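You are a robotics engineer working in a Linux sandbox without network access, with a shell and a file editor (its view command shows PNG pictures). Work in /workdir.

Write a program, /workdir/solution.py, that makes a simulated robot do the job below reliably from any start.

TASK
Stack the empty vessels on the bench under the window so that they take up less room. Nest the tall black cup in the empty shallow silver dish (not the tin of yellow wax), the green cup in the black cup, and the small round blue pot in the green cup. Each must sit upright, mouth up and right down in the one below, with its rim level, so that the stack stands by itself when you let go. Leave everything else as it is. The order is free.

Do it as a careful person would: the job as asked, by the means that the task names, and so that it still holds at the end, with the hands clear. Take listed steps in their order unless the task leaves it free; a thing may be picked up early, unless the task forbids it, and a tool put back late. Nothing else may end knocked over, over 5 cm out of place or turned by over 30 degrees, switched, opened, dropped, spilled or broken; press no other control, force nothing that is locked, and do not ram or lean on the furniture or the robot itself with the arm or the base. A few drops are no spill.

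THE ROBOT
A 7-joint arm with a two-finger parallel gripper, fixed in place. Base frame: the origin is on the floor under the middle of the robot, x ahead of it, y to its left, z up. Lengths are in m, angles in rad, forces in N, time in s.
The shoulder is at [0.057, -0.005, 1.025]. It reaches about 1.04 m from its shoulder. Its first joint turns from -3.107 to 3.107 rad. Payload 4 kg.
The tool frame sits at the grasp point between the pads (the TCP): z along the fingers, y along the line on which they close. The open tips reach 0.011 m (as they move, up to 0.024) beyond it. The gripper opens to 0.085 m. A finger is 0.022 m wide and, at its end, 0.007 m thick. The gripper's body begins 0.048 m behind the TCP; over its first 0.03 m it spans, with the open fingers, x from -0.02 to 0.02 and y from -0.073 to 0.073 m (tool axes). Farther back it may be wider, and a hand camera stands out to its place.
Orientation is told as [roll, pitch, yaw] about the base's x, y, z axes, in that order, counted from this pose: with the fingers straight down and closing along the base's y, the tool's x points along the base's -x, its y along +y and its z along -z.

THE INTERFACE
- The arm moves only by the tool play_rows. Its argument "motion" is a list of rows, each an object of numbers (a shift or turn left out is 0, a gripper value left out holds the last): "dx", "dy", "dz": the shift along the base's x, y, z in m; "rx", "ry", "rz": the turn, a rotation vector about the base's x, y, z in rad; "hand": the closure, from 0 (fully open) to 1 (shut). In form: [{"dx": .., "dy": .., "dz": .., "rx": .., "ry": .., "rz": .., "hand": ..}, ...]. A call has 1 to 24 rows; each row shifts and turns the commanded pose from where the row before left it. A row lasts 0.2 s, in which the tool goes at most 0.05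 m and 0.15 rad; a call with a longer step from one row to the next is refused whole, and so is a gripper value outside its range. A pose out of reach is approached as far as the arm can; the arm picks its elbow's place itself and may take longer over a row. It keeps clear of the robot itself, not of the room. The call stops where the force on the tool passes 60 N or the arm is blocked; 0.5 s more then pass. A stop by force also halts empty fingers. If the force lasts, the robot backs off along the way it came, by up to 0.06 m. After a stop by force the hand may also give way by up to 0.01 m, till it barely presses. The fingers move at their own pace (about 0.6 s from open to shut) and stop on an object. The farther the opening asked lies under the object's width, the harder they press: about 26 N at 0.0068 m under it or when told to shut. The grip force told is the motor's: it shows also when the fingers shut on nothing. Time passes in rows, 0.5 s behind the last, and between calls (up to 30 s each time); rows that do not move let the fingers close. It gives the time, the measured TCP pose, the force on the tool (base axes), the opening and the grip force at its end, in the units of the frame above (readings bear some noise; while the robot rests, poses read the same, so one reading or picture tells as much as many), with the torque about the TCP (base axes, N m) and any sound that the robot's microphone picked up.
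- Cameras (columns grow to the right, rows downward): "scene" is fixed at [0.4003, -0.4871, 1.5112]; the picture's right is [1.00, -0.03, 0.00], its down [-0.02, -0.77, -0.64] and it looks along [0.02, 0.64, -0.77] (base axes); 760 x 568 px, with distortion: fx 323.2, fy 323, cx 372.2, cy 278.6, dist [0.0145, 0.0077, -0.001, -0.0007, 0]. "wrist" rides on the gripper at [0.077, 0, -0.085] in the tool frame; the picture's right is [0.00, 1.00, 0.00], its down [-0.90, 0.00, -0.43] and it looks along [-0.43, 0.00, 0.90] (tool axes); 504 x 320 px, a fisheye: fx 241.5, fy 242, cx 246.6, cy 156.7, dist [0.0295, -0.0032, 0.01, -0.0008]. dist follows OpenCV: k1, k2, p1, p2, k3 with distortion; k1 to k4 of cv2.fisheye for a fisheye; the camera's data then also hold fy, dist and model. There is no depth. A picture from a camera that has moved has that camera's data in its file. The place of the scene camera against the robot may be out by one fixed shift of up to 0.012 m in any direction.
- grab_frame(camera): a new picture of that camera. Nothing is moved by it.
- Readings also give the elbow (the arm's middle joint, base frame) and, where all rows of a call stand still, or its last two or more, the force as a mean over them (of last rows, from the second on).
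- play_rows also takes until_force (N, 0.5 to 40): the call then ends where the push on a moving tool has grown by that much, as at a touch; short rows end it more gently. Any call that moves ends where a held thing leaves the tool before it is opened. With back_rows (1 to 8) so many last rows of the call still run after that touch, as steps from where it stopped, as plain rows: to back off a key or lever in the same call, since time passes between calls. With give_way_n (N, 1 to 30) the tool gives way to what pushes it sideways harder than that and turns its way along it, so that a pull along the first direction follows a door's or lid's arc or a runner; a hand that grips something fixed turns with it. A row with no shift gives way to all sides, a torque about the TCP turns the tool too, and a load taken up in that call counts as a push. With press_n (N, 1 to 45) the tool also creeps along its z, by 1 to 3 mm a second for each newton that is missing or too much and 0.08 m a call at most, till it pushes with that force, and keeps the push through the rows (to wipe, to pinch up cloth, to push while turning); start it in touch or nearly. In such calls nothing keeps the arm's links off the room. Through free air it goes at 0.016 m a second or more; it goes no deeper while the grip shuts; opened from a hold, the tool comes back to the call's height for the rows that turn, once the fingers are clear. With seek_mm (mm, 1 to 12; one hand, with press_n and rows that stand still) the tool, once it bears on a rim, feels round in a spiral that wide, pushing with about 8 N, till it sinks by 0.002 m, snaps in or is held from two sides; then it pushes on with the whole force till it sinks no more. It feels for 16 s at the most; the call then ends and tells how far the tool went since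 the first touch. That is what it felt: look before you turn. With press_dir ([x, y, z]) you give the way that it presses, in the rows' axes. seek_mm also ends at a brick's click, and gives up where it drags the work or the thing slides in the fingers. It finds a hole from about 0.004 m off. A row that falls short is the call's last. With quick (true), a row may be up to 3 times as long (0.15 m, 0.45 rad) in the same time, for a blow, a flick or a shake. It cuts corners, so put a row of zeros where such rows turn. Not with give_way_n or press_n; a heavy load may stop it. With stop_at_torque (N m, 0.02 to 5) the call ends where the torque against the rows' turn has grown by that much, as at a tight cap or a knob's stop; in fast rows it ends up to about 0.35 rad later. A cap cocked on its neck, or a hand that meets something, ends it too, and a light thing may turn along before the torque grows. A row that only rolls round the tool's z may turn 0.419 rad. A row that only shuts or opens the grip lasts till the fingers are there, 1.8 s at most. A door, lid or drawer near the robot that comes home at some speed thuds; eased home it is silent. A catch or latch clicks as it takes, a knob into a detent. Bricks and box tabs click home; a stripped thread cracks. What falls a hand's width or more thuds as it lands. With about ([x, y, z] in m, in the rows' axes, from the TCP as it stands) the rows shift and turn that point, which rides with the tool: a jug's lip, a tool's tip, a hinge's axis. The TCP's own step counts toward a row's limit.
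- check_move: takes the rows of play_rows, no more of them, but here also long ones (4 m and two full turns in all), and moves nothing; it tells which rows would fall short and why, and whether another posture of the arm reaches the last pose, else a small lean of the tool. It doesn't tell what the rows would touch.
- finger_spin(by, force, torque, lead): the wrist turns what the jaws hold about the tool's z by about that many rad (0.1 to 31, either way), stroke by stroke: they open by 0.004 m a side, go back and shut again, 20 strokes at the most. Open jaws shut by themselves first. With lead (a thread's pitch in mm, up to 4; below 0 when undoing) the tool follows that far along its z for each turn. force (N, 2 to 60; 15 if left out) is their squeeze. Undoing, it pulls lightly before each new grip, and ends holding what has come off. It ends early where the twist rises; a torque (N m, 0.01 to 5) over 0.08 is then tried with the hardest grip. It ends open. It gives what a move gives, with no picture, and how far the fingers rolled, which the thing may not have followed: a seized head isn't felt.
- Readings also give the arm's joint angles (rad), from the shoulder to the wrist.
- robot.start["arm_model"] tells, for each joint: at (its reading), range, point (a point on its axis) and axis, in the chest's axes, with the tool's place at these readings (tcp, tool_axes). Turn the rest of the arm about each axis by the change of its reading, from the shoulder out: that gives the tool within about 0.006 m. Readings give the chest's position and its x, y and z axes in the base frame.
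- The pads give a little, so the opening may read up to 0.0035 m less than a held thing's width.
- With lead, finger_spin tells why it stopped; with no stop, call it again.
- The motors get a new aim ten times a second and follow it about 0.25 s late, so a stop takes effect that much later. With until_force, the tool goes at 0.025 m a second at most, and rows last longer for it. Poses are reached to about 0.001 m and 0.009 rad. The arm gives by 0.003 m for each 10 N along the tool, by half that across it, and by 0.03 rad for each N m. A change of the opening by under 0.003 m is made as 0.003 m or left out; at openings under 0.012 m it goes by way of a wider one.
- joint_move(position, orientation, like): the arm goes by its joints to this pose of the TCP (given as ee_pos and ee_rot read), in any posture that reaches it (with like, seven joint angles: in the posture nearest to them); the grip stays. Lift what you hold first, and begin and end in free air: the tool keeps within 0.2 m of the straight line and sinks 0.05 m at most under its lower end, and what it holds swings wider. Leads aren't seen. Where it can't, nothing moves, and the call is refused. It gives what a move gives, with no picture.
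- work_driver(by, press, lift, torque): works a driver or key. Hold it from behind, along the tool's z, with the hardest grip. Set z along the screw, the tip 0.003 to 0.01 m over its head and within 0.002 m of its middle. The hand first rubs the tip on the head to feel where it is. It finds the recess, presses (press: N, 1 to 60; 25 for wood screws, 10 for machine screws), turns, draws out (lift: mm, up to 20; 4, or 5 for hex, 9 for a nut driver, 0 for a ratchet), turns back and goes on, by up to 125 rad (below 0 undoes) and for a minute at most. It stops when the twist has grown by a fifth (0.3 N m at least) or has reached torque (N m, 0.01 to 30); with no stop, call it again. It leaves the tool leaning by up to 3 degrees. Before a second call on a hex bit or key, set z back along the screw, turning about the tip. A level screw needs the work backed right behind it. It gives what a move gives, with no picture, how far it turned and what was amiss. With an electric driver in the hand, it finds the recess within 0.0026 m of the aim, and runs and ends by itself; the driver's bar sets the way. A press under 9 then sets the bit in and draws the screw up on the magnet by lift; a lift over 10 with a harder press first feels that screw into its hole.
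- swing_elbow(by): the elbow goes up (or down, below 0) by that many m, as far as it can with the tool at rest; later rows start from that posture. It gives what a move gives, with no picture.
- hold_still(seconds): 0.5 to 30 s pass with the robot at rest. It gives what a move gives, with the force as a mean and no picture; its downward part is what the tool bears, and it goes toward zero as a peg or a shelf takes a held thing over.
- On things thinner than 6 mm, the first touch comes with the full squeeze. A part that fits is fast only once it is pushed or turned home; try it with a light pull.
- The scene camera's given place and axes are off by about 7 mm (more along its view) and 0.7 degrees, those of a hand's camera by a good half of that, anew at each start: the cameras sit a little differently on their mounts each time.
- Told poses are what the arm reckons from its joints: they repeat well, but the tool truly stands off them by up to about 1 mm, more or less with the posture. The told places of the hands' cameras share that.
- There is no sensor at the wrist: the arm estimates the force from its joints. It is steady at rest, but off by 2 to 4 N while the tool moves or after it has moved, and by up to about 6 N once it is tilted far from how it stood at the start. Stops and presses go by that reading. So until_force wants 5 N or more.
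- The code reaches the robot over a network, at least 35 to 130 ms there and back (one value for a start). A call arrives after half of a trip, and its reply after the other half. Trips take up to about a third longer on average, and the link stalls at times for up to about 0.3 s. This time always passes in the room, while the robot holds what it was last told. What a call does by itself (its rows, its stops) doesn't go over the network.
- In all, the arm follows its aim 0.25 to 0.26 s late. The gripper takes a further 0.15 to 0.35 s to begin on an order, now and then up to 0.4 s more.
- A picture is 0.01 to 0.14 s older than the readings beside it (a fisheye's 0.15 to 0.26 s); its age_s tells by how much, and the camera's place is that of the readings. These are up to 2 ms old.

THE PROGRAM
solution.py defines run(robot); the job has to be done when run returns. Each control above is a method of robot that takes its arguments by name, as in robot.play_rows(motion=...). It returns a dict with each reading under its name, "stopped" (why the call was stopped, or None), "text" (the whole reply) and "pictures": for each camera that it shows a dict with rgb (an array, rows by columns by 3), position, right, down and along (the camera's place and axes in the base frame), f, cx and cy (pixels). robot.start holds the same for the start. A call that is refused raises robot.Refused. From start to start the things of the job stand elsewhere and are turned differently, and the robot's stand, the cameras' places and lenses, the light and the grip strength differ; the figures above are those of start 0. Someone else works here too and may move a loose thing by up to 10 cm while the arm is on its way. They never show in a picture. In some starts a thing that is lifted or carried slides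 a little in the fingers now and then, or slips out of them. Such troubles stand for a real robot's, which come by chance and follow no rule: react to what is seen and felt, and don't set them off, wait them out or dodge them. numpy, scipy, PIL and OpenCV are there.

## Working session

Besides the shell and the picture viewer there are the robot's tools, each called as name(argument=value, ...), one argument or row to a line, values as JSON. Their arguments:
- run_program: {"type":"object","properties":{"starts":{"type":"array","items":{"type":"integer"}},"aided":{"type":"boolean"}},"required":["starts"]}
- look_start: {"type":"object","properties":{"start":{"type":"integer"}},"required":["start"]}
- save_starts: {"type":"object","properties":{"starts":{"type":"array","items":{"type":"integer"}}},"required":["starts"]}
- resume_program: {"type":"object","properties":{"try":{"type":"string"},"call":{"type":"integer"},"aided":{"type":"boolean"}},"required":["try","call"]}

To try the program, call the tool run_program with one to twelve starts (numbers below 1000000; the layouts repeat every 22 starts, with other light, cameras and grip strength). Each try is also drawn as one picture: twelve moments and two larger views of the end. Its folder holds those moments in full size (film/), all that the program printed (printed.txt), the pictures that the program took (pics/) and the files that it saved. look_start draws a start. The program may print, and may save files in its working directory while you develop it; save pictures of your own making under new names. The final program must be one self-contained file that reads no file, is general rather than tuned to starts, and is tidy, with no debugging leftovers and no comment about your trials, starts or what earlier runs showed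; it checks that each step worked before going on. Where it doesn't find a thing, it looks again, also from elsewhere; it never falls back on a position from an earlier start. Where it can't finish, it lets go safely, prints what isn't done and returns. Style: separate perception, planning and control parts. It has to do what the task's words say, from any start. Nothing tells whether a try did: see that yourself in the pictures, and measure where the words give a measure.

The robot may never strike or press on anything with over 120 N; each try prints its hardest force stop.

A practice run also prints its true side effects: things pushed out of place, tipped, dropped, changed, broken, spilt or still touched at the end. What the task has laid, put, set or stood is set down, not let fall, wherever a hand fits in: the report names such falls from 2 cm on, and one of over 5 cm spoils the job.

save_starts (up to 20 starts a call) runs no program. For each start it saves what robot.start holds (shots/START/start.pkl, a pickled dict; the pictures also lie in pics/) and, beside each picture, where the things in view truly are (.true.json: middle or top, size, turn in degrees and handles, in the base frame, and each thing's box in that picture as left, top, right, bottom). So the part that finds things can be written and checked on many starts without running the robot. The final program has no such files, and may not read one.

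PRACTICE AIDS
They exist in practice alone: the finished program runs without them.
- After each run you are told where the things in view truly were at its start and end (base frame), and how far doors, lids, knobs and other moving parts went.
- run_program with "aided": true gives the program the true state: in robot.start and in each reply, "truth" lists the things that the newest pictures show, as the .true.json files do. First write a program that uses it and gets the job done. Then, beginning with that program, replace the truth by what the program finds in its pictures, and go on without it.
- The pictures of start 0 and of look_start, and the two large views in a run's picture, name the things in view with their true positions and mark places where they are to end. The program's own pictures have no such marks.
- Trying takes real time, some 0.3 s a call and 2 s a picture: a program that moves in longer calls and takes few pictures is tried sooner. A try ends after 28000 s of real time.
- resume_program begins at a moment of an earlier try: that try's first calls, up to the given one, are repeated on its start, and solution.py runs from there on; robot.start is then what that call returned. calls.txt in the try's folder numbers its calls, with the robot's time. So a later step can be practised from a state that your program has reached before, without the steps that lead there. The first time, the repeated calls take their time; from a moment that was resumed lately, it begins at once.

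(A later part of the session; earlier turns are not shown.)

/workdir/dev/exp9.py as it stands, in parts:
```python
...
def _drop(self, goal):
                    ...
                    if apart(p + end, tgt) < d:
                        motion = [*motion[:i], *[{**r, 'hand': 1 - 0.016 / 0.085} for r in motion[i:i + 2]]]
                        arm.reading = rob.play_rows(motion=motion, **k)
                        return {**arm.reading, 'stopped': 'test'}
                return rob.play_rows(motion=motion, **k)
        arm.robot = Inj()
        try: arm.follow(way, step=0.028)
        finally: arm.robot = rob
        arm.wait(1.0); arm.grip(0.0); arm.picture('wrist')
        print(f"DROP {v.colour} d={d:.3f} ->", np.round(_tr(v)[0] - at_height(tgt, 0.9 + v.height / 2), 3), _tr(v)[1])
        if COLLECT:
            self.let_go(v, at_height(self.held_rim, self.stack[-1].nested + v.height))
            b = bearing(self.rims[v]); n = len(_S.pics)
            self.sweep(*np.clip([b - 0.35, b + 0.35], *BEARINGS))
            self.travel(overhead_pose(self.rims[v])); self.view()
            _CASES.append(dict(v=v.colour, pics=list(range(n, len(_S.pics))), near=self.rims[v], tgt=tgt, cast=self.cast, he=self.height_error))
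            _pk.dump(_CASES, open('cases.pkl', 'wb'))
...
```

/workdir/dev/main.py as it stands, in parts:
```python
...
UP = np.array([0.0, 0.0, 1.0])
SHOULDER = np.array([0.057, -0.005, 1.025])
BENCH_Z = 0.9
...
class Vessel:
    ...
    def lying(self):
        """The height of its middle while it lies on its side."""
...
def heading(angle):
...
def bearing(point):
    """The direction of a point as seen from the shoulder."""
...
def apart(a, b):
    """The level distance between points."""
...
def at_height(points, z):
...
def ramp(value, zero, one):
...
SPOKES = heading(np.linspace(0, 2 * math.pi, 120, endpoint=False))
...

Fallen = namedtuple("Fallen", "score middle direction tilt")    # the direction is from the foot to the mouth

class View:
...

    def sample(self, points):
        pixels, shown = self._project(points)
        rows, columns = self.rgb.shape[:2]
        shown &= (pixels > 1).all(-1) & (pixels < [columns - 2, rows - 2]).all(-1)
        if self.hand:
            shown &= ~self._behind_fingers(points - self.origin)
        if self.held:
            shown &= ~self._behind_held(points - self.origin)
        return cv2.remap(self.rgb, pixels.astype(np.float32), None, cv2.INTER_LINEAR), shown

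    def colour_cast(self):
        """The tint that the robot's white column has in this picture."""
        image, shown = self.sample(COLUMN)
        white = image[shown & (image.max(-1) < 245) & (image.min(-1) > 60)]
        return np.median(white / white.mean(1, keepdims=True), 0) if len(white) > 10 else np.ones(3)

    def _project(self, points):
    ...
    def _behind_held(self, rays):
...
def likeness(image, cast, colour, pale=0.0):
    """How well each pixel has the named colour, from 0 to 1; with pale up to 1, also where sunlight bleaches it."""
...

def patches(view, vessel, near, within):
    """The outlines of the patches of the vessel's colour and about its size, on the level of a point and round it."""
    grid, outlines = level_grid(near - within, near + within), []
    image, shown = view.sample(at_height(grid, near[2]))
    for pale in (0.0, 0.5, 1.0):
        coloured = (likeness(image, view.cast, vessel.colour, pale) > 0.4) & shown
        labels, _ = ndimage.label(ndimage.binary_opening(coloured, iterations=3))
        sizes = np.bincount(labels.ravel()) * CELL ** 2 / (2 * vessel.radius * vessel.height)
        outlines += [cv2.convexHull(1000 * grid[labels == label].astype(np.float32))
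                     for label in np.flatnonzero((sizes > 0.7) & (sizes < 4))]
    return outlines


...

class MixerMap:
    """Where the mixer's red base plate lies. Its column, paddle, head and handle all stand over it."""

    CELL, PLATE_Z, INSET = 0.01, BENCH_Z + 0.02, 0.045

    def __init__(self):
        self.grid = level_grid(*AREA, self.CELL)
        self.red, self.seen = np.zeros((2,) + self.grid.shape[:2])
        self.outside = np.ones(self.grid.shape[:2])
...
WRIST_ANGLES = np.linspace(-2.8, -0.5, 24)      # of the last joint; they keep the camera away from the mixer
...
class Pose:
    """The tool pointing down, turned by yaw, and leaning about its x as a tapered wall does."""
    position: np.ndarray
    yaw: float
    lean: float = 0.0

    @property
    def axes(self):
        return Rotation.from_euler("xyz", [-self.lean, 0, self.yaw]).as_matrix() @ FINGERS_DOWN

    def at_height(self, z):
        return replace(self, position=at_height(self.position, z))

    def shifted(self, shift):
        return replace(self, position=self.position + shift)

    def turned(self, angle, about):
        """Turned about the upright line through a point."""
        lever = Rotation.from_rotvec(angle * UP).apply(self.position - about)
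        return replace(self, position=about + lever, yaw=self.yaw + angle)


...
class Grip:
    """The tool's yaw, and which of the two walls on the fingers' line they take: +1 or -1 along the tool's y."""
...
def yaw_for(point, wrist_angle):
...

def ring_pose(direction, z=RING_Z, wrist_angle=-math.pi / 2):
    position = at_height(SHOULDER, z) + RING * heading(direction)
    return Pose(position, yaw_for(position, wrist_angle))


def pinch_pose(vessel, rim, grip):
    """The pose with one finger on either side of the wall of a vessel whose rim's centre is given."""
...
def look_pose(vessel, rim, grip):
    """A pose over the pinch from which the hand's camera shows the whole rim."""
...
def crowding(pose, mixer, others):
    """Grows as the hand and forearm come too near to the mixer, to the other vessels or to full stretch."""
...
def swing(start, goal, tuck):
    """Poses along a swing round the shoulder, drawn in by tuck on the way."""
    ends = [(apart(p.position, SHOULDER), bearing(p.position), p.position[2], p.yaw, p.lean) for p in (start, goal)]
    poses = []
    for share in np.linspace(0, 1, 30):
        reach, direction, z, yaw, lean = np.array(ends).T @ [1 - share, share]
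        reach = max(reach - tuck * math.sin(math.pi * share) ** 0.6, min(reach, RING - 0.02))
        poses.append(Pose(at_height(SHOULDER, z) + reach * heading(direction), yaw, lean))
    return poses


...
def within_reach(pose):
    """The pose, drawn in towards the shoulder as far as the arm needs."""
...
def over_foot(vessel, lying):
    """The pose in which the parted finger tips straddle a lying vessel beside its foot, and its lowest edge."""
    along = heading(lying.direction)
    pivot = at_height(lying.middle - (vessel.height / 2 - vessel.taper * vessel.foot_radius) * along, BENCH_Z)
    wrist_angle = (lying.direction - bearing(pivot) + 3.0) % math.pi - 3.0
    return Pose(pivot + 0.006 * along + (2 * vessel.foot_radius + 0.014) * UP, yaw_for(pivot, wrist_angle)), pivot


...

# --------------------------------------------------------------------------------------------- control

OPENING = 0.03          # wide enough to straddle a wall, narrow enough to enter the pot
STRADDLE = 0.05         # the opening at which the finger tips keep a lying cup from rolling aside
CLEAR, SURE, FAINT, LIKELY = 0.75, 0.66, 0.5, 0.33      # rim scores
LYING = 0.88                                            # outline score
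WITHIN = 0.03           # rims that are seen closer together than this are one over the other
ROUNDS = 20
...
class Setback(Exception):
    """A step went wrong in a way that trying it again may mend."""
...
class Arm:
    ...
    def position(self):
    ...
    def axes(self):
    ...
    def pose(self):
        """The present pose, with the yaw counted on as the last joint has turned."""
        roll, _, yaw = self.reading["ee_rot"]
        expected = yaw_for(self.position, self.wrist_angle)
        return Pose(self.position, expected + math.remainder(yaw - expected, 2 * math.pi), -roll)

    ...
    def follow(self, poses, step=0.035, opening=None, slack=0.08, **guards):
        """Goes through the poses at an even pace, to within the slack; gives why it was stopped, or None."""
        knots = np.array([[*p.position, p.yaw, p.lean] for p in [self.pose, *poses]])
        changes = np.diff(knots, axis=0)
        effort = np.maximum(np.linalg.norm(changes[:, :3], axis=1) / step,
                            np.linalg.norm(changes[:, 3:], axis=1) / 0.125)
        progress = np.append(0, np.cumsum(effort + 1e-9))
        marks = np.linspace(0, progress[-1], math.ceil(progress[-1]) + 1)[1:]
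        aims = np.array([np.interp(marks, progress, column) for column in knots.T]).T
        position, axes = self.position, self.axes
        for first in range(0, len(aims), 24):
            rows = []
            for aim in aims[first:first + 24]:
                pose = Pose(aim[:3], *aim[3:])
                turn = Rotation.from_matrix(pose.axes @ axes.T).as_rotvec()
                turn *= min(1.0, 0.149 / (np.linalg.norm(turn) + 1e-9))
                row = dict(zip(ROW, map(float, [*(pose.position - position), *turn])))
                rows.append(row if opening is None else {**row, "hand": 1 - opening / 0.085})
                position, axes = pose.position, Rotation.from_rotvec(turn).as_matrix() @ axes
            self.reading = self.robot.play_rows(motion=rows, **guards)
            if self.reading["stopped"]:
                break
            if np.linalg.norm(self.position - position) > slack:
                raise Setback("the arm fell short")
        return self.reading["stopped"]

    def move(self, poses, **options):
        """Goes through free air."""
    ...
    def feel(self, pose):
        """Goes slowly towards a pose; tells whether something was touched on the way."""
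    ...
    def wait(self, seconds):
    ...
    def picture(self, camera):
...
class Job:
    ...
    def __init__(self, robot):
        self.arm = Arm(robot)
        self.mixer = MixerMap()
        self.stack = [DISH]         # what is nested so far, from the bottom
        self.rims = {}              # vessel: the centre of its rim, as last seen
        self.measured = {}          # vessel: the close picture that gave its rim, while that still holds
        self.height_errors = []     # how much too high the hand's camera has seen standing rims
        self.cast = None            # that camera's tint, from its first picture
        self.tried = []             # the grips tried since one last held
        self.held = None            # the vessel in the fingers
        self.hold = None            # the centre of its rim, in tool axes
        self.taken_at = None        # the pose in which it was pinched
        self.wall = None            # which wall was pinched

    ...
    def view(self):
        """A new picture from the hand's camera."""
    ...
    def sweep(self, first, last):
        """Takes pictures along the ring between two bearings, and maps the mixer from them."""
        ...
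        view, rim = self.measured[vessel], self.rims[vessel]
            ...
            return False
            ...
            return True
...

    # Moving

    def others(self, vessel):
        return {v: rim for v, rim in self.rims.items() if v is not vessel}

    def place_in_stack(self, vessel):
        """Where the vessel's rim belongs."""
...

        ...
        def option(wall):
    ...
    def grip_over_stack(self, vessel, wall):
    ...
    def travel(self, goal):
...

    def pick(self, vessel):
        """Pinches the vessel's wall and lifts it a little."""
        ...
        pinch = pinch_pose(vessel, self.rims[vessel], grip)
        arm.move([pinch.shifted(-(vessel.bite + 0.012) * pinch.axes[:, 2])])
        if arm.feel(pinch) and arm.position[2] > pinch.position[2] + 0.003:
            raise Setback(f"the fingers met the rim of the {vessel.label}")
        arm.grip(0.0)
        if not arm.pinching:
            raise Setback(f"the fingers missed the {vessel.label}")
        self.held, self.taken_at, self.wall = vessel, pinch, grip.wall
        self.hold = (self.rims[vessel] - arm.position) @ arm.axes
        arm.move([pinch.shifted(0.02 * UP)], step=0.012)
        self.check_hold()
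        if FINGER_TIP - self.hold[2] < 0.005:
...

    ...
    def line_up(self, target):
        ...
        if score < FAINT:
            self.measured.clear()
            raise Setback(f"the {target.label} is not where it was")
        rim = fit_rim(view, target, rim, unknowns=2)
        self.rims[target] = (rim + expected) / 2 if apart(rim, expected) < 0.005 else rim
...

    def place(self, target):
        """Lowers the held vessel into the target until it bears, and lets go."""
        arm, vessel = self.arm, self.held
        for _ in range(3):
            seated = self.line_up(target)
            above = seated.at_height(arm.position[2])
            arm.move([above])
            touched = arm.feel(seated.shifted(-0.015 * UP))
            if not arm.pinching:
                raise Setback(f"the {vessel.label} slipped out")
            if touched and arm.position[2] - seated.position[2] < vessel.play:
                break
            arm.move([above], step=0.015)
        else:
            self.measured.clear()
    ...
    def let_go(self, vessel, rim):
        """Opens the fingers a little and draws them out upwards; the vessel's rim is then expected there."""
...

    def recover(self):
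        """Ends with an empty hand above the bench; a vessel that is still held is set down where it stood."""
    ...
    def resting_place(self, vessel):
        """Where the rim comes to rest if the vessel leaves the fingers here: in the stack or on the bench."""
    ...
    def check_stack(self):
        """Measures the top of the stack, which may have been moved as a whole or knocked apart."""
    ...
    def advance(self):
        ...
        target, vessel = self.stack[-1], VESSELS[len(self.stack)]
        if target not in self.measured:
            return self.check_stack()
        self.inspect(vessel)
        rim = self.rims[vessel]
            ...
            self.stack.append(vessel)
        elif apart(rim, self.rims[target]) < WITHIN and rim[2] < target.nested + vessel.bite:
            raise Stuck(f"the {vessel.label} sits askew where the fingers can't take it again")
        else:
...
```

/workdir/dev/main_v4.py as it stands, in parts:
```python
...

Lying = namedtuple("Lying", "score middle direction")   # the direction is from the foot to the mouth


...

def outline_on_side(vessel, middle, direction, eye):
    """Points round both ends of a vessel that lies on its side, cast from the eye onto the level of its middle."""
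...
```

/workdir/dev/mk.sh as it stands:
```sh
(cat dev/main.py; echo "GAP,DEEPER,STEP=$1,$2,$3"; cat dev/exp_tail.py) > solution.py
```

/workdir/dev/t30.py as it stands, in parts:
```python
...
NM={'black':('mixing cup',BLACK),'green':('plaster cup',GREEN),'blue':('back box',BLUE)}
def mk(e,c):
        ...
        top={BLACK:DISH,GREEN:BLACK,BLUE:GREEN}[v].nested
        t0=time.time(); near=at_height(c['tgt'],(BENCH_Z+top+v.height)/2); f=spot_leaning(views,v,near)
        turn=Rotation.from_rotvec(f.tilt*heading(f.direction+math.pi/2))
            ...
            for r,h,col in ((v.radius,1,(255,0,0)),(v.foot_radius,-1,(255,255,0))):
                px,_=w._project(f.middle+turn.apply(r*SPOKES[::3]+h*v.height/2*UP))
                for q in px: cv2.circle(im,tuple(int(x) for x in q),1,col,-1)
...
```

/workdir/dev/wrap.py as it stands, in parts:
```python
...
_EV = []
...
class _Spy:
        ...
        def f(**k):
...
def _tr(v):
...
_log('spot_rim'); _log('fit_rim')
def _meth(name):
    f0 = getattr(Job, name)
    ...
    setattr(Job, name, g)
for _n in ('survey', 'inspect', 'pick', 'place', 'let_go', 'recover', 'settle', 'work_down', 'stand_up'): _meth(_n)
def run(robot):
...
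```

View /workdir/dev/a.png

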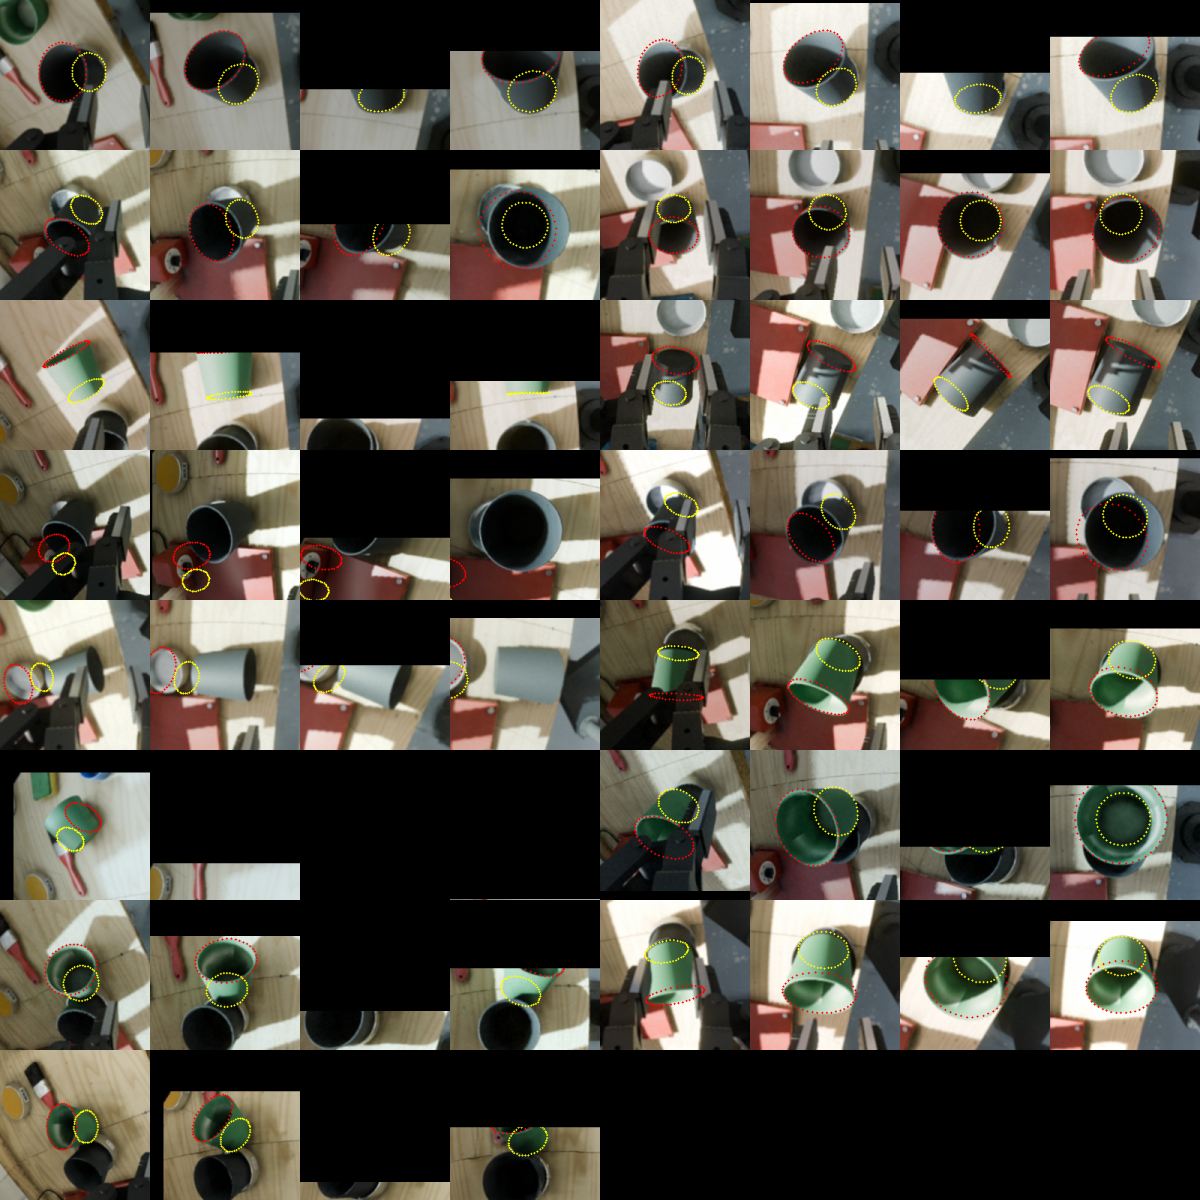

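```bash
cd /workdir && python3 - <<'EOF'
p='dev/main.py'; s=open(p).read(); old=open('dev/main_v4.py').read()
def rep(a,b):
    global s
    assert s.count(a)==1,(s.count(a),a)
    s=s.replace(a,b)
a=s.index('def patches('); b=s.index('class MixerMap:')
s=s[:a]+old[old.index('def outline_on_side('):old.index('class MixerMap:')]+'''def tilted_rim_scores(view, vessel, guesses, blur):
    """Scores guesses at a rim, each its centre and its tilt as a level rotation vector, as rim_map does."""
    gx, gy = (cv2.Sobel(view.rgb, cv2.CV_32F, *order, scale=1 / 8) for order in ((1, 0), (0, 1)))
    slopes = gx + 1j * gy
    edges = ndimage.gaussian_filter((slopes ** 2).mean(-1) / ((np.abs(slopes) ** 2).mean(-1) + 4.0), blur)
    turns = Rotation.from_rotvec(at_height(guesses[:, 3:], 0.0)).as_matrix()
    spokes = (vessel.radius - vessel.wall / 2) * SPOKES[::5] @ turns.transpose(0, 2, 1)

    def read(image, points):
        pixels, shown = view.locate(guesses[:, None, :3] + points)
        columns, rows = np.moveaxis(np.rint(pixels * shown[..., None]).astype(int), -1, 0)
        return image[rows, columns] * shown, shown.sum(1), pixels @ [1, 1j]

    found, shown, course = read(edges, spokes)
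    tangents = np.roll(course, 1, 1) - np.roll(course, -1, 1)
    score = -(found * np.exp(-2j * np.angle(tangents))).real.sum(1) / np.maximum(shown, 0.7 * spokes.shape[1])
    coloured, shown, _ = read(likeness(view.rgb, view.cast, vessel.colour, pale=0.5), 0.6 * spokes[:, ::3])
    return score * ramp(coloured.sum(1) / np.maximum(shown, 1), 0.3, 0.8)


def spot_leaning(views, vessel, stack):
    """The rim, in several pictures at once, of the vessel as it may lean in, on or against the top of the stack."""
    random, count = np.random.default_rng(0), 150000
    way, out, z, tilt = random.uniform([0, -0.05, vessel.standing - 0.02, 0],
                                       [2 * math.pi, 0.17, stack[2] + vessel.height + 0.01, 1.1], (count, 4)).T
    guesses = np.column_stack([(stack + out[:, None] * heading(way))[:, :2], z,
                               tilt[:, None] * heading(way + math.pi / 2)[:, :2]])
    for blur in (4.0, 3.0, 2.2, 1.6, 1.2, 1.0):
        guesses += random.normal(size=guesses.shape) * blur * [0.001, 0.001, 0.001, 0.025, 0.025]
        scores = np.mean([tilted_rim_scores(view, vessel, guesses, blur) for view in views], 0)
        guesses = np.repeat(guesses[np.argsort(-scores)[:200]], 100, axis=0)
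    *rim, x, y = guesses[0]
    return Leaning(scores.max(), np.array(rim), math.atan2(-x, y), math.hypot(x, y))


'''+s[b:]
rep('''Fallen = namedtuple("Fallen", "score middle direction tilt")    # the direction is from the foot to the mouth''','''Lying = namedtuple("Lying", "score middle direction")           # the direction is from the foot to the mouth
Leaning = namedtuple("Leaning", "score rim direction tilt")''')
rep('''    def sample(self, points):
        pixels, shown = self._project(points)
''','''    def locate(self, points):
        pixels, shown = self._project(points)
''')
rep('''            shown &= ~self._behind_held(points - self.origin)
        return cv2''','''            shown &= ~self._behind_held(points - self.origin)
        return pixels, shown

    def sample(self, points):
        pixels, shown = self.locate(points)
        return cv2''')
open(p,'w').write(s)

p='dev/t30.py'; s=open(p).read()
a=s.index("        t0=time.time()"); b=s.index("        row=[]")
s=s[:a]+'''        if len(views)==4: views=[views[0],views[1],views[3]]
        t0=time.time(); f=spot_leaning(views,v,at_height(c['tgt'],top))
        turn=Rotation.from_rotvec(f.tilt*heading(f.direction+math.pi/2)); mid=f.rim-turn.apply(v.height/2*UP)
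        sh=[tilted_rim_scores(w,v,np.array([[*f.rim,*turn.as_rotvec()[:2]]]),1.0)[0] for w in views]
        print(d.split('/')[3],c['v'],f'{f.score:.2f}',np.round(sh,2),'err',np.round(1000*(mid-t['centre'])),'tilt',round(math.degrees(f.tilt)),t['tilt'],'dir',round(math.degrees(f.direction)),f'{time.time()-t0:.1f}s')
'''+s[b:]
s=s.replace("f.middle+turn","mid+turn")
open(p,'w').write(s)
EOF
python3 dev/t30.py 041 042
```

```text
041_start100 black 0.82 [0.9  0.89 0.66] err [ 2. -3. -3.] tilt 34 35 dir -42 5.2s
041_start101 black 0.88 [0.86 0.91 0.88] err [ 1. -4. -4.] tilt 41 42 dir -69 4.9s
041_start102 black 0.72 [0.43 0.89 0.86] err [-5. -1. -1.] tilt 4 0 dir -2 5.0s
041_start103 black 0.68 [0.3  0.86 0.87] err [-0. -8.  1.] tilt 4 0 dir 120 4.9s
041_start103 green 0.38 [0.44 0.49 0.2 ] err [-19. -10. -11.] tilt 19 84 dir 51 5.0s
041_start104 black 0.64 [0.29 0.84 0.81] err [  -8. -173.   34.] tilt 79 85 dir 179 5.2s
041_start105 black 0.74 [0.53 0.84 0.85] err [ 2.  8. -0.] tilt 2 0 dir -75 4.8s
041_start106 black 0.58 [0.   0.87 0.87] err [ 2.  0. -1.] tilt 2 0 dir 49 4.6s
041_start2019 black 0.24 [0.26 0.3  0.15] err [109.  98. -42.] tilt 2 85 dir -59 4.7s
042_start107 green 0.58 [0.62 0.53 0.59] err [  0.   7. -54.] tilt 81 40 dir -34 4.5s
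042_start108 green 0.00 [0.01 0.   0.  ] err [-289.  106.    6.] tilt 35 84 dir -61 4.4s
042_start109 green 0.76 [0.46 0.9  0.91] err [ 9. -4.  2.] tilt 1 0 dir -21 4.4s
042_start110 green 0.65 [0.84 0.79 0.32] err [ 8.  4. -5.] tilt 51 41 dir -121 4.3s
042_start111 green 0.59 [0.4  0.61 0.77] err [  2.  -3. -42.] tilt 33 35 dir -7 4.2s
042_start112 green 0.50 [0.72 0.77 0.  ] err [0. 4. 2.] tilt 29 28 dir -44 4.1s
```

```bash
cd /workdir && cat > dev/t31.py <<'EOF'
import sys,glob,pickle,time
sys.path.insert(0,'/workdir/dev')
from main import *
exec(open('/workdir/dev/t30.py').read().split('tiles=[]')[0].split('from main import *')[1])
for run,dirn in (('042_start107',80),('042_start111',146)):
    log=pickle.load(open(f'runs/{run}/log.pkl','rb')); c=pickle.load(open(f'runs/{run}/cases.pkl','rb'))[0]
    name,v=NM[c['v']]; views=[mk(log[i],c) for i in c['pics']]; t=log[c['pics'][-1]]['truth'][name]; views=[views[0],views[1],views[3]]
    rv=math.radians(t['tilt'])*heading(math.radians(dirn+90)); rim=t['centre']+Rotation.from_rotvec(rv).apply(v.height/2*UP)
    g=np.array([[*rim,*rv[:2]]]); rng=np.random.default_rng(0)
    print(run,np.round(g,3),np.round(c['tgt'],3))
    for blur in (4,3,2,1):
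        gs=g+rng.normal(size=(3000,5))*[.004,.004,.004,.08,.08]
        sc=np.array([tilted_rim_scores(w,v,gs,blur) for w in views]); k=sc.mean(0).argmax()
        print(blur,np.round(sc[:,k],2),np.round(gs[k],3),np.round(np.percentile(sc.mean(0),[50,90]),2))
EOF
python3 dev/t31.py
```

```text
042_start107 [[ 0.497  0.078  1.071 -0.688  0.121]] [0.492 0.047 1.017]
4 [-0.    0.42  0.41] [ 0.494  0.081  1.071 -0.655  0.098] [0.16 0.23]
3 [-0.    0.54  0.51] [ 0.494  0.081  1.072 -0.652  0.158] [0.18 0.27]
2 [-0.    0.67  0.61] [ 0.494  0.081  1.071 -0.647  0.165] [0.19 0.31]
1 [-0.    0.84  0.67] [ 0.491  0.081  1.074 -0.659  0.135] [0.2  0.35]
042_start111 [[ 0.217  0.297  1.073 -0.342 -0.506]] [0.25  0.275 1.012]
4 [-0.    0.37  0.48] [ 0.225  0.304  1.073 -0.393 -0.51 ] [0.1  0.19]
3 [0.   0.46 0.59] [ 0.225  0.302  1.076 -0.357 -0.497] [0.11 0.2 ]
2 [0.09 0.47 0.71] [ 0.225  0.304  1.067 -0.375 -0.514] [0.11 0.22]
1 [0.   0.73 0.83] [ 0.224  0.303  1.07  -0.374 -0.491] [0.11 0.23]
```

```bash
cd /workdir && python3 - <<'EOF'
p='dev/main.py'; s=open(p).read()
def rep(a,b):
    global s
    assert s.count(a)==1,(s.count(a),a)
    s=s.replace(a,b)
a=s.index('def tilted_rim_scores('); b=s.index('def spot_leaning(')
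s=s[:a]+'''def tilted_rim_scores(views, vessel, guesses, blur):
    """Scores guesses at a rim, each its centre and its tilt as a level rotation vector, much as rim_map does."""
    turns = Rotation.from_rotvec(at_height(guesses[:, 3:], 0.0)).as_matrix()
    spokes = (vessel.radius - vessel.wall / 2) * SPOKES[::5] @ turns.transpose(0, 2, 1)
    along = rim_shown = coloured = mouth_shown = 0
    for view in views:
        slopes = cv2.Sobel(view.rgb, cv2.CV_32F, 1, 0) + 1j * cv2.Sobel(view.rgb, cv2.CV_32F, 0, 1)
        edges = ndimage.gaussian_filter((slopes ** 2).mean(-1) / ((np.abs(slopes) ** 2).mean(-1) + 256), blur)
        found, shown, pixels = view.read(edges, guesses[:, None, :3] + spokes)
        tangents = (np.roll(pixels, 1, 1) - np.roll(pixels, -1, 1)) @ [1, 1j]
        along -= (found * np.exp(-2j * np.angle(tangents))).real.mean(1)
        rim_shown += shown.mean(1)
        colour = likeness(view.rgb, view.cast, vessel.colour, pale=0.5)
        found, shown, _ = view.read(colour, guesses[:, None, :3] + 0.6 * spokes[:, ::3])
        coloured += found.sum(1)
        mouth_shown += shown.sum(1)
    return along / np.maximum(rim_shown, 0.7 * len(views)) * ramp(coloured / (mouth_shown + 1), 0.3, 0.8)


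'''+s[b:]
rep("scores = np.mean([tilted_rim_scores(view, vessel, guesses, blur) for view in views], 0)","scores = tilted_rim_scores(views, vessel, guesses, blur)")
rep('''    def colour_cast(self):''','''    def read(self, image, points):
        """Like sample, for a great many points and from a map of the picture; also gives their pixels."""
        pixels, shown = self.locate(points)
        columns, rows = np.moveaxis(np.rint(pixels * shown[..., None]).astype(int), -1, 0)
        return image[rows, columns] * shown, shown, pixels

    def colour_cast(self):''')
open(p,'w').write(s)
EOF
sed -i 's/tilted_rim_scores(w,v/tilted_rim_scores([w],v/' dev/t30.py; python3 dev/t30.py 041 042
```

```text
041_start100 black 0.90 [0.9 0.9 0.6] err [ 2. -4. -1.] tilt 35 35 dir -41 4.6s
041_start101 black 0.90 [0.81 0.88 0.75] err [ 2. -4. -4.] tilt 42 42 dir -69 4.9s
041_start102 black 0.89 [0.16 0.9  0.86] err [-4. -1. -1.] tilt 3 0 dir 17 4.8s
041_start103 black 0.81 [0.23 0.89 0.88] err [-1. -6.  2.] tilt 2 0 dir 97 4.8s
041_start103 green 0.44 [0.37 0.42 0.09] err [-13.   5. -20.] tilt 9 84 dir -90 4.6s
041_start104 black 0.67 [0.1  0.55 0.8 ] err [  -1. -152.   65.] tilt 79 85 dir 179 4.8s
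041_start105 black 0.87 [0.33 0.86 0.89] err [2. 6. 2.] tilt 1 0 dir 73 4.7s
041_start106 black 0.87 [0.   0.85 0.88] err [ 2.  1. -1.] tilt 3 0 dir 3 4.7s
041_start2019 black 0.21 [0.2  0.18 0.14] err [116. 140. -17.] tilt 54 85 dir -98 4.6s
042_start107 green 0.67 [0.   0.69 0.59] err [-4.  4.  0.] tilt 37 40 dir 79 4.8s
042_start108 green 0.00 [-0.  0.  0.] err [-316.  111.  -20.] tilt 13 84 dir -67 4.9s
042_start109 green 0.88 [0.42 0.9  0.91] err [ 9. -4.  1.] tilt 0 0 dir 160 5.0s
042_start110 green 0.86 [0.82 0.76 0.  ] err [ 4.  3. -2.] tilt 48 41 dir -119 4.8s
042_start111 green 0.62 [0.42 0.59 0.76] err [  3.  -3. -42.] tilt 32 35 dir -7 4.8s
042_start112 green 0.74 [0.72 0.77 0.  ] err [1. 4. 1.] tilt 28 28 dir -45 5.0s
```

```bash
cd /workdir && python3 - <<'EOF'
p='dev/main.py'; s=open(p).read()
a=s.index('def spot_leaning('); b=s.index('class MixerMap:')
s=s[:a]+'''def spot_leaning(views, vessel, stack):
    """The rim, in several pictures at once, of the vessel as it may lean in, on or against the top of the stack.

    Ever fewer of a great many guesses are bettered by ever finer steps.
    """
    random = np.random.default_rng(0)
    way, out, z, tilt = random.uniform([0, -0.02, vessel.standing - 0.02, 0],
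                                       [2 * math.pi, 0.16, stack[2] + vessel.height + 0.01, 1.0], (150000, 4)).T
    trials = np.column_stack([(stack + out[:, None] * heading(way))[:, :2], z,
                              tilt[:, None] * heading(way + math.pi / 2)[:, :2]])[:, None]
    for blur, count in ((4.0, 2000), (3.0, 800), (2.5, 300), (2.0, 100), (1.5, 30), (1.2, 10), (1.0, 1)):
        scores = tilted_rim_scores(views, vessel, trials.reshape(-1, 5), blur).reshape(len(trials), -1)
        best = np.argsort(-scores.max(1))[:count]
        guesses = trials[best, scores[best].argmax(1)]
        steps = random.normal(size=(count, 20000 // count, 5)) * [0.001, 0.001, 0.001, 0.025, 0.025]
        trials = guesses[:, None] + blur * steps
    *rim, x, y = guesses[0]
    return Leaning(scores.max(), np.array(rim), math.atan2(-x, y), math.hypot(x, y))


'''+s[b:]
open(p,'w').write(s)
EOF
python3 dev/t30.py 041 042
```

```text
041_start100 black 0.90 [0.9 0.9 0.6] err [ 2. -3. -1.] tilt 35 35 dir -43 5.2s
041_start101 black 0.90 [0.81 0.88 0.75] err [ 2. -4. -4.] tilt 42 42 dir -70 4.8s
041_start102 black 0.89 [0.16 0.9  0.86] err [-5. -0. -1.] tilt 4 0 dir 6 5.1s
041_start103 black 0.81 [0.23 0.89 0.88] err [-1. -7.  1.] tilt 2 0 dir 89 4.8s
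041_start103 green 0.44 [0.38 0.42 0.09] err [-12.   6. -22.] tilt 11 84 dir -86 4.6s
041_start104 black 0.53 [0.34 0.72 0.53] err [ -63. -198.   20.] tilt 69 85 dir 178 4.7s
041_start105 black 0.87 [0.33 0.87 0.89] err [2. 6. 2.] tilt 1 0 dir 119 4.7s
041_start106 black 0.87 [0.   0.85 0.87] err [ 1.  1. -1.] tilt 3 0 dir 9 4.8s
041_start2019 black 0.23 [0.21 0.18 0.17] err [114. 139. -25.] tilt 48 85 dir -95 5.2s
042_start107 green 0.67 [0.   0.69 0.59] err [-4.  4. -1.] tilt 38 40 dir 78 5.0s
042_start108 green 0.00 [-0.  0.  0.] err [-318.   85.  -23.] tilt 10 84 dir 33 4.9s
042_start109 green 0.88 [0.41 0.91 0.91] err [ 9. -4.  1.] tilt 1 0 dir -164 4.7s
042_start110 green 0.86 [0.78 0.82 0.  ] err [ 4.  3. -2.] tilt 47 41 dir -118 5.1s
042_start111 green 0.70 [0.   0.54 0.77] err [ 8.  3. -2.] tilt 35 35 dir 140 5.3s
042_start112 green 0.74 [0.74 0.74 0.  ] err [3. 6. 0.] tilt 29 28 dir -47 5.1s
```

```bash
cd /workdir && python3 - <<'EOF'
p='dev/main.py'; s=open(p).read()
def rep(a,b):
    global s
    assert s.count(a)==1,(s.count(a),a)
    s=s.replace(a,b)
rep('''    """The tool pointing down, turned by yaw, and leaning about its x as a tapered wall does."""
    position: np.ndarray
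    yaw: float
    lean: float = 0.0
''','''    """The tool pointing down, turned by yaw, leaning about its x as a tapered wall does, and pitched about its y."""
    position: np.ndarray
    yaw: float
    lean: float = 0.0
    pitch: float = 0.0

    @property
    def angles(self):
        return self.yaw, self.lean, self.pitch
''')
rep("[-self.lean, 0, self.yaw]","[-self.lean, self.pitch, self.yaw]")
rep('''    ends = [(apart(p.position, SHOULDER), bearing(p.position), p.position[2], p.yaw, p.lean) for p in (start, goal)]''',
'''    ends = [(apart(p.position, SHOULDER), bearing(p.position), p.position[2], *p.angles) for p in (start, goal)]''')
rep("reach, direction, z, yaw, lean = np","reach, direction, z, *angles = np")
rep("reach * heading(direction), yaw, lean))","reach * heading(direction), *angles))")
rep('''        roll, _, yaw = self.reading["ee_rot"]''','''        roll, pitch, yaw = self.reading["ee_rot"]''')
rep("2 * math.pi), -roll)","2 * math.pi), -roll, pitch)")
rep("[[*p.position, p.yaw, p.lean] for p in","[[*p.position, *p.angles] for p in")
rep('''def ring_pose(''','''def yaw_along(point, direction):
    """The yaw that lays the tool's x along a line."""
    return yaw_for(point, (direction - bearing(point) + 3.0) % math.pi - 3.0)


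def ring_pose(''')
rep('''    wrist_angle = (lying.direction - bearing(pivot) + 3.0) % math.pi - 3.0
    return Pose(pivot + 0.006 * along + (2 * vessel.foot_radius + 0.014) * UP, yaw_for(pivot, wrist_angle)), pivot
''','''    position = pivot + 0.006 * along + (2 * vessel.foot_radius + 0.014) * UP
    return Pose(position, yaw_along(pivot, lying.direction)), pivot
''')
rep('''# --------------------------------------------------------------------------------------------- control
''','''def side_pinch(vessel, leaning, mixer, others):
    """The pinch with most room on a leaning vessel, at a place where its wall is about upright."""
    yaws = [yaw_along(leaning.rim, leaning.direction), *yaw_for(leaning.rim, WRIST_ANGLES)]
    grips = [Grip(yaw, wall) for yaw in yaws for wall in (1, -1)
             if abs(leaning.tilt * math.sin(yaw - leaning.direction)) < 0.08]
    return min((pinch_pose(vessel, leaning.rim - 0.004 * UP, grip) for grip in grips),
               key=lambda pose: crowding(pose, mixer, others))


def righting_pose(leaning, pinch, rim, mixer, others):
    """The pose that stands a vessel so pinched with its rim at a place, upright or so nearly that it rocks back."""
    pitch = np.clip(-leaning.tilt * math.cos(pinch.yaw - leaning.direction), -0.65, 0.65)
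    hold, options = (leaning.rim - pinch.position) @ pinch.axes, []
    for wrist_angle in WRIST_ANGLES:
        pose = Pose(rim, yaw_for(rim, wrist_angle), pinch.lean, pitch)
        pose = pose.shifted(-pose.axes @ hold)
        options.append((crowding(pose, mixer, others) + abs(wrist_angle + math.pi / 2), pose))
    return min(options, key=lambda option: option[0])[1]


# --------------------------------------------------------------------------------------------- control
''')
rep('''        self.held = None            # the vessel in the fingers
''','''        self.homes = {}             # vessel: where its rim was when it was first picked
        self.astray = 0             # the tries left at righting a vessel that has slipped out near the stack
        self.held = None            # the vessel in the fingers
''')
rep('''        self.taken_at = None        # the pose in which it was pinched
''','''        self.put_back = None        # the pose that sets it down again
''')
rep('''        arm.move([pinch.shifted(-(vessel.bite + 0.012) * pinch.axes[:, 2])])
        if arm.feel(pinch) and arm.position[2] > pinch.position[2] + 0.003:
            raise Setback(f"the fingers met the rim of the {vessel.label}")
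        arm.grip(0.0)
        if not arm.pinching:
            raise Setback(f"the fingers missed the {vessel.label}")
        self.held, self.taken_at, self.wall = vessel, pinch, grip.wall
        self.hold = (self.rims[vessel] - arm.position) @ arm.axes
        arm.move([pinch.shifted(0.02 * UP)], step=0.012)
''','''        arm.move([pinch.shifted(-(vessel.bite + 0.012) * pinch.axes[:, 2])])
        self.take(vessel, self.rims[vessel], pinch, put_back=pinch)
        self.wall = grip.wall
        self.homes.setdefault(vessel, rim)
        arm.move([pinch.shifted(0.02 * UP)], step=0.012)
''')
rep('''    def pick(self, vessel):''','''    def take(self, vessel, rim, pinch, put_back):
        """Feels its way into the pinch and shuts the fingers on the wall."""
        arm = self.arm
        if arm.feel(pinch) and arm.position[2] > pinch.position[2] + 0.003:
            raise Setback(f"the fingers met the rim of the {vessel.label}")
        arm.grip(0.0)
        if not arm.pinching:
            raise Setback(f"the fingers missed the {vessel.label}")
        self.held, self.hold, self.put_back = vessel, (rim - arm.position) @ arm.axes, put_back

    def pick(self, vessel):''')
rep('''    def recover(self):''','''    def right(self, vessel):
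        """Takes the vessel back to where it stood if it leans in or on the stack; tells whether it did."""
        arm, stack = self.arm, self.rims[self.stack[-1]]
        _, grip = self.grip_over_stack(vessel, self.wall)
        above = within_reach(look_pose(vessel, stack + vessel.height * UP, grip))
        arm.move([within_reach(arm.pose.at_height(above.position[2]))])
        self.travel(above)
        views = [self.view(), *self.sweep(bearing(stack) - 0.25, bearing(stack))]
        leaning = spot_leaning(views, vessel, stack)
        on_top = leaning.rim[2] > vessel.nested + vessel.play + 0.008
        if leaning.score < LEANING or not (on_top or 0.25 < leaning.tilt < 1.05) or self.sunk(vessel, leaning.rim):
            return False
        others = self.others(vessel)
        pinch = side_pinch(vessel, leaning, self.mixer, others)
        if crowding(pinch, self.mixer, {}) > 40:
            return False
        self.rims[vessel] = leaning.rim
        self.travel(pinch.shifted(-(0.04 + 0.02 * leaning.tilt) * pinch.axes[:, 2]))
        self.take(vessel, leaning.rim, pinch, righting_pose(leaning, pinch, self.homes[vessel], self.mixer, others))
        arm.move([pinch.shifted(0.03 * UP)], step=0.01)
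        self.set_down()
        self.measured.clear()
        return True

    def set_down(self):
        arm, vessel = self.arm, self.held
        if apart(arm.position, self.put_back.position) > 0.01:
            self.travel(self.put_back.shifted(0.02 * UP))
        arm.feel(self.put_back.shifted(-0.008 * UP))
        self.let_go(vessel, self.resting_place(vessel))

    def recover(self):''')
rep('''        arm, vessel = self.arm, self.held
        if vessel is None:
            arm.grip(OPENING)
            arm.move([arm.pose.at_height(max(arm.position[2], BENCH_Z + 0.18))], step=0.02)
            return
        if arm.pinching:
            if apart(arm.position, self.taken_at.position) > 0.01:
                self.travel(self.taken_at.shifted(0.02 * UP))
            arm.feel(self.taken_at.shifted(-0.005 * UP))
        self.let_go(vessel, self.resting_place(vessel))
        arm.wait(1.0)
''','''        arm, vessel = self.arm, self.held
        if vessel is None:
            arm.grip(OPENING)
            arm.move([arm.pose.at_height(max(arm.position[2], BENCH_Z + 0.18))], step=0.02)
        elif arm.pinching:
            self.set_down()
        else:
            self.astray = 3 if apart(self.held_rim, self.place_in_stack(vessel)) < 0.13 else 0
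            self.let_go(vessel, self.resting_place(vessel))
            arm.wait(1.0)
''')
rep('''    # Moving

''','''    def sunk(self, vessel, rim):
        """Whether a rim is so deep in the stack that the fingers can't take its wall."""
        stack = self.rims[self.stack[-1]]
        return apart(rim, stack) < WITHIN and rim[2] < self.stack[-1].nested + vessel.bite

    # Moving

''')
rep('''        elif apart(rim, self.rims[target]) < WITHIN and rim[2] < target.nested + vessel.bite:
''','''        elif self.sunk(vessel, rim):
''')
rep('''        if target not in self.measured:
            return self.check_stack()
''','''        if self.astray:
            self.astray -= 1
            self.right(vessel)
            self.astray = 0
        if target not in self.measured:
            return self.check_stack()
''')
rep('''        """Takes the vessel back to where it stood if it leans in or on the stack; tells whether it did."""''','''        """Takes the vessel back to where it stood if it leans in or against the stack, or stands on top of it."""''')
rep('''self.sunk(vessel, leaning.rim):
            return False''','''self.sunk(vessel, leaning.rim):
            return''')
rep('''        if crowding(pinch, self.mixer, {}) > 40:
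            return False''','''        if crowding(pinch, self.mixer, {}) > 40:
            return''')
rep('''        self.measured.clear()
        return True
''','''        self.measured.clear()
''')
rep('''CLEAR, SURE, FAINT, LIKELY = 0.75, 0.66, 0.5, 0.33      # rim scores
LYING = 0.88                                            # outline score
''','''CLEAR, SURE, LEANING, FAINT, LIKELY = 0.75, 0.66, 0.6, 0.5, 0.33    # rim scores
LYING = 0.88                                                        # outline score
''')
open(p,'w').write(s)
s=open('dev/wrap.py').read()
s=s.replace("'work_down', 'stand_up')","'work_down', 'stand_up', 'right', 'set_down')")
s=s.replace("def _meth(name):",'''_sl = spot_leaning
def spot_leaning(views, v, stack):
    f = _sl(views, v, stack); t, tilt = _tr(v)
    mid = f.rim - Rotation.from_rotvec(f.tilt * heading(f.direction + math.pi / 2)).apply(v.height / 2 * UP)
    msg = f"    leaning {v.colour} {f.score:.2f} tilt {math.degrees(f.tilt):.0f}/{tilt} dir {math.degrees(f.direction):.0f} err {None if t is None else np.round(1000 * (mid + v.height / 2 * UP - t))}"
    _EV.append(msg); print(msg); return f
def _meth(name):''')
open('dev/wrap.py','w').write(s)
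s=open('dev/exp9.py').read()
s=s.replace("arm.wait(1.0); arm.grip(0.0); arm.picture('wrist')","arm.wait(1.0); arm.picture('wrist')")
open('dev/exp9.py','w').write(s)
EOF
grep -n "taken_at" dev/main.py; (cat dev/main.py dev/wrap.py dev/exp9.py; echo "SEED=0; COLLECT=False; WHICH={BLACK:(0.03,0.1), GREEN:(0.02,0.07)}") > solution.py
```

```text
(no output)
```

run_program(
  starts=[100,101,102,105],
  aided=true,
)

```text
start 100: the program ran to its end; ended at 187 s after 144 calls; force stops 0; side effects: none; picture: runs/043_start100/film.png
truly, at the start (base frame, m): mixing cup middle [0.306, 0.388, 0.955], turned 80.0 degrees; hard oil dish middle [0.395, 0.225, 0.918], turned 21.0 degrees; plaster cup middle [0.547, 0.13, 0.945], turned 30.0 degrees; back box middle [0.692, 0.058, 0.923], turned 147.0 degrees; oil brush middle [0.587, 0.318, 0.908], turned -41.0 degrees; mixer paddle middle [0.269, 0.622, 1.172], turned to 0.0 degrees (shut 0.0, open 360.0)
truly, at the end (base frame, m): mixing cup middle [0.391, 0.228, 0.959], turned 94.0 degrees; hard oil dish middle [0.392, 0.227, 0.918], turned 21.0 degrees; plaster cup middle [0.391, 0.228, 0.969], turned 42.0 degrees; back box middle [0.389, 0.23, 0.951], turned 172.0 degrees; oil brush middle [0.587, 0.318, 0.908], turned -41.0 degrees
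truly, parts that move: mixer paddle turns from 0 (shut) to 360 (open) degrees: 0 at the start, 0 to 0 on the way, 0 at the end; filler mixer head slides from 0 (shut) to 170 (open) mm: 0 at the start, 0 to 0 on the way, 0 at the end; filler mixer speed dial turns from 0 (shut) to 150 (open) degrees: 0 at the start, 0 to 0 on the way, 0 at the end; glass cleaner spray trigger turns from 0 (shut) to 20 (open) degrees: -0 at the start, -0 to -0 on the way, -0 at the end
DROP black d=0.076 -> [-0.016  0.046  0.091] 1
Trying again: test.
    leaning black 0.92 tilt 2/0 dir 82 err [-1. -8.  6.]
DROP green d=0.069 -> [ 0.056 -0.045  0.157] 28
Trying again: test.
    leaning green 0.90 tilt 40/39 dir -43 err [-5. -2.  8.]
Done: the black cup in the silver dish.
Done: the green cup in the black cup.
Done: the blue pot in the green cup.
t 187.4 pics 37

start 101: the program ran to its end; ended at 275 s after 214 calls; force stops 0; side effects: beaker tipped; trowel tub tipped; wax sponge was pushed out of place; picture: runs/043_start101/film.png
truly, at the start (base frame, m): mixing cup middle [0.438, 0.232, 0.955], turned 112.0 degrees; hard oil dish middle [0.413, 0.009, 0.918], turned -22.0 degrees; plaster cup middle [0.52, -0.289, 0.945], turned 7.0 degrees; back box middle [0.525, -0.456, 0.923], turned 28.0 degrees; mixer paddle middle [0.63, 0.25, 1.172], turned to 0.0 degrees (shut 0.0, open 360.0); filler mixer head middle [0.659, 0.25, 1.394], slid to 0.0 (shut 0.0, open 0.17); filler mixer speed dial middle [0.72, 0.172, 0.98], turned to 0.0 degrees (shut 0.0, open 150.0)
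truly, at the end (base frame, m): mixing cup middle [0.429, 0.017, 0.973], turned -119.0 degrees; hard oil dish middle [0.414, 0.016, 0.918], turned -18.0 degrees; plaster cup middle [0.606, -0.401, 0.947], turned -28.0 degrees; back box middle [0.518, -0.466, 0.923], turned 19.0 degrees; oil brush middle [0.64, -0.19, 0.908], turned -83.0 degrees
truly, parts that move: mixer paddle turns from 0 (shut) to 360 (open) degrees: 0 at the start, 0 to 0 on the way, 0 at the end; filler mixer head slides from 0 (shut) to 170 (open) mm: 0 at the start, 0 to 0 on the way, 0 at the end; filler mixer speed dial turns from 0 (shut) to 150 (open) degrees: 0 at the start, 0 to 0 on the way, 0 at the end; glass cleaner spray trigger turns from 0 (shut) to 20 (open) degrees: -0 at the start, -0 to -0 on the way, -0 at the end
DROP black d=0.042 -> [-0.005  0.041  0.091] 0
Trying again: test.
    leaning black 0.81 tilt 4/0 dir -127 err [  3.   5. -11.]
DROP green d=0.044 -> [ 0.005 -0.005  0.154] 19
Trying again: test.
    leaning green 0.63 tilt 10/40 dir -154 err [  7. -13. -55.]
Trying again: the green cup is not where it was.
Stopping: can't make out the green cup.
Done: the black cup in the silver dish.
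Done: the green cup in the black cup.
Not done: the blue pot in the green cup.
t 275.4 pics 80

start 102: the program ran to its end; ended at 216 s after 172 calls; force stops 0; side effects: trowel tub tipped; picture: runs/043_start102/film.png
truly, at the start (base frame, m): mixing cup middle [0.443, 0.177, 0.955], turned -10.0 degrees; hard oil dish middle [0.574, 0.01, 0.918], turned -73.0 degrees; plaster cup middle [0.437, -0.173, 0.945], turned 131.0 degrees; back box middle [0.395, -0.383, 0.923], turned 1.0 degrees; mixer paddle middle [0.63, 0.2, 1.172], turned to 0.0 degrees (shut 0.0, open 360.0); filler mixer head middle [0.659, 0.2, 1.394], slid to 0.0 (shut 0.0, open 0.17)
truly, at the end (base frame, m): mixing cup middle [0.573, 0.013, 0.959], turned -59.0 degrees; hard oil dish middle [0.575, 0.012, 0.918], turned -73.0 degrees; plaster cup middle [0.506, -0.134, 0.947], turned 151.0 degrees; back box middle [0.395, -0.383, 0.923], turned 1.0 degrees; oil brush middle [0.64, -0.24, 0.908], turned -86.0 degrees
truly, parts that move: mixer paddle turns from 0 (shut) to 360 (open) degrees: 0 at the start, 0 to 0 on the way, 0 at the end; filler mixer head slides from 0 (shut) to 170 (open) mm: 0 at the start, 0 to 0 on the way, 0 at the end; filler mixer speed dial turns from 0 (shut) to 150 (open) degrees: 0 at the start, 0 to 0 on the way, 0 at the end; glass cleaner spray trigger turns from 0 (shut) to 20 (open) degrees: -0 at the start, -0 to -0 on the way, -0 at the end
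DROP black d=0.044 -> [0.003 0.001 0.059] 0
Trying again: test.
    leaning black 0.87 tilt 2/0 dir 25 err [-2. -2. -1.]
DROP green d=0.054 -> [-0.03  -0.058  0.159] 18
Trying again: test.
    leaning green 0.50 tilt 19/84 dir 26 err [-5. -6. -6.]
Stopping: can't make out the green cup.
Done: the black cup in the silver dish.
Not done: the green cup in the black cup.
Not done: the blue pot in the green cup.
t 215.7 pics 70

start 105: the program ran to its end; ended at 322 s after 265 calls; force stops 0; side effects: beaker tipped; picture: runs/043_start105/film.png
truly, at the start (base frame, m): mixing cup middle [0.278, 0.291, 0.955], turned 137.0 degrees; hard oil dish middle [0.429, 0.445, 0.918], turned 175.0 degrees; plaster cup middle [0.473, 0.175, 0.945], turned -168.0 degrees; back box middle [0.614, 0.094, 0.923], turned 54.0 degrees; mixer paddle middle [0.304, 0.587, 1.172], turned to 0.0 degrees (shut 0.0, open 360.0); filler mixer head middle [0.325, 0.608, 1.394], slid to 0.0 (shut 0.0, open 0.17)
truly, at the end (base frame, m): mixing cup middle [0.353, 0.339, 0.95], turned 145.0 degrees; hard oil dish middle [0.428, 0.446, 0.918], turned 174.0 degrees; plaster cup middle [0.473, 0.175, 0.945], turned -168.0 degrees; back box middle [0.614, 0.094, 0.923], turned 54.0 degrees; mixer paddle middle [0.304, 0.587, 1.172], turned to 0.0 degrees (shut 0.0, open 360.0); filler mixer speed dial middle [0.423, 0.595, 0.98], turned to 0.0 degrees (shut 0.0, open 150.0); oil brush middle [0.622, 0.283, 0.908], turned -41.0 degrees
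truly, parts that move: mixer paddle turns from 0 (shut) to 360 (open) degrees: 0 at the start, 0 to 0 on the way, 0 at the end; filler mixer head slides from 0 (shut) to 170 (open) mm: 0 at the start, 0 to 0 on the way, 0 at the end; filler mixer speed dial turns from 0 (shut) to 150 (open) degrees: 0 at the start, 0 to 0 on the way, 0 at the end
DROP black d=0.069 -> [-0.038 -0.043  0.094] 6
Trying again: test.
    leaning black 0.38 tilt 33/85 dir 45 err [182. 189.  33.]
Trying again: the black cup is not where it was.
Trying again: the black cup is not where it was.
Stopping: can't make out the black cup.
Not done: the black cup in the silver dish.
Not done: the green cup in the black cup.
Not done: the blue pot in the green cup.
t 321.8 pics 116
```

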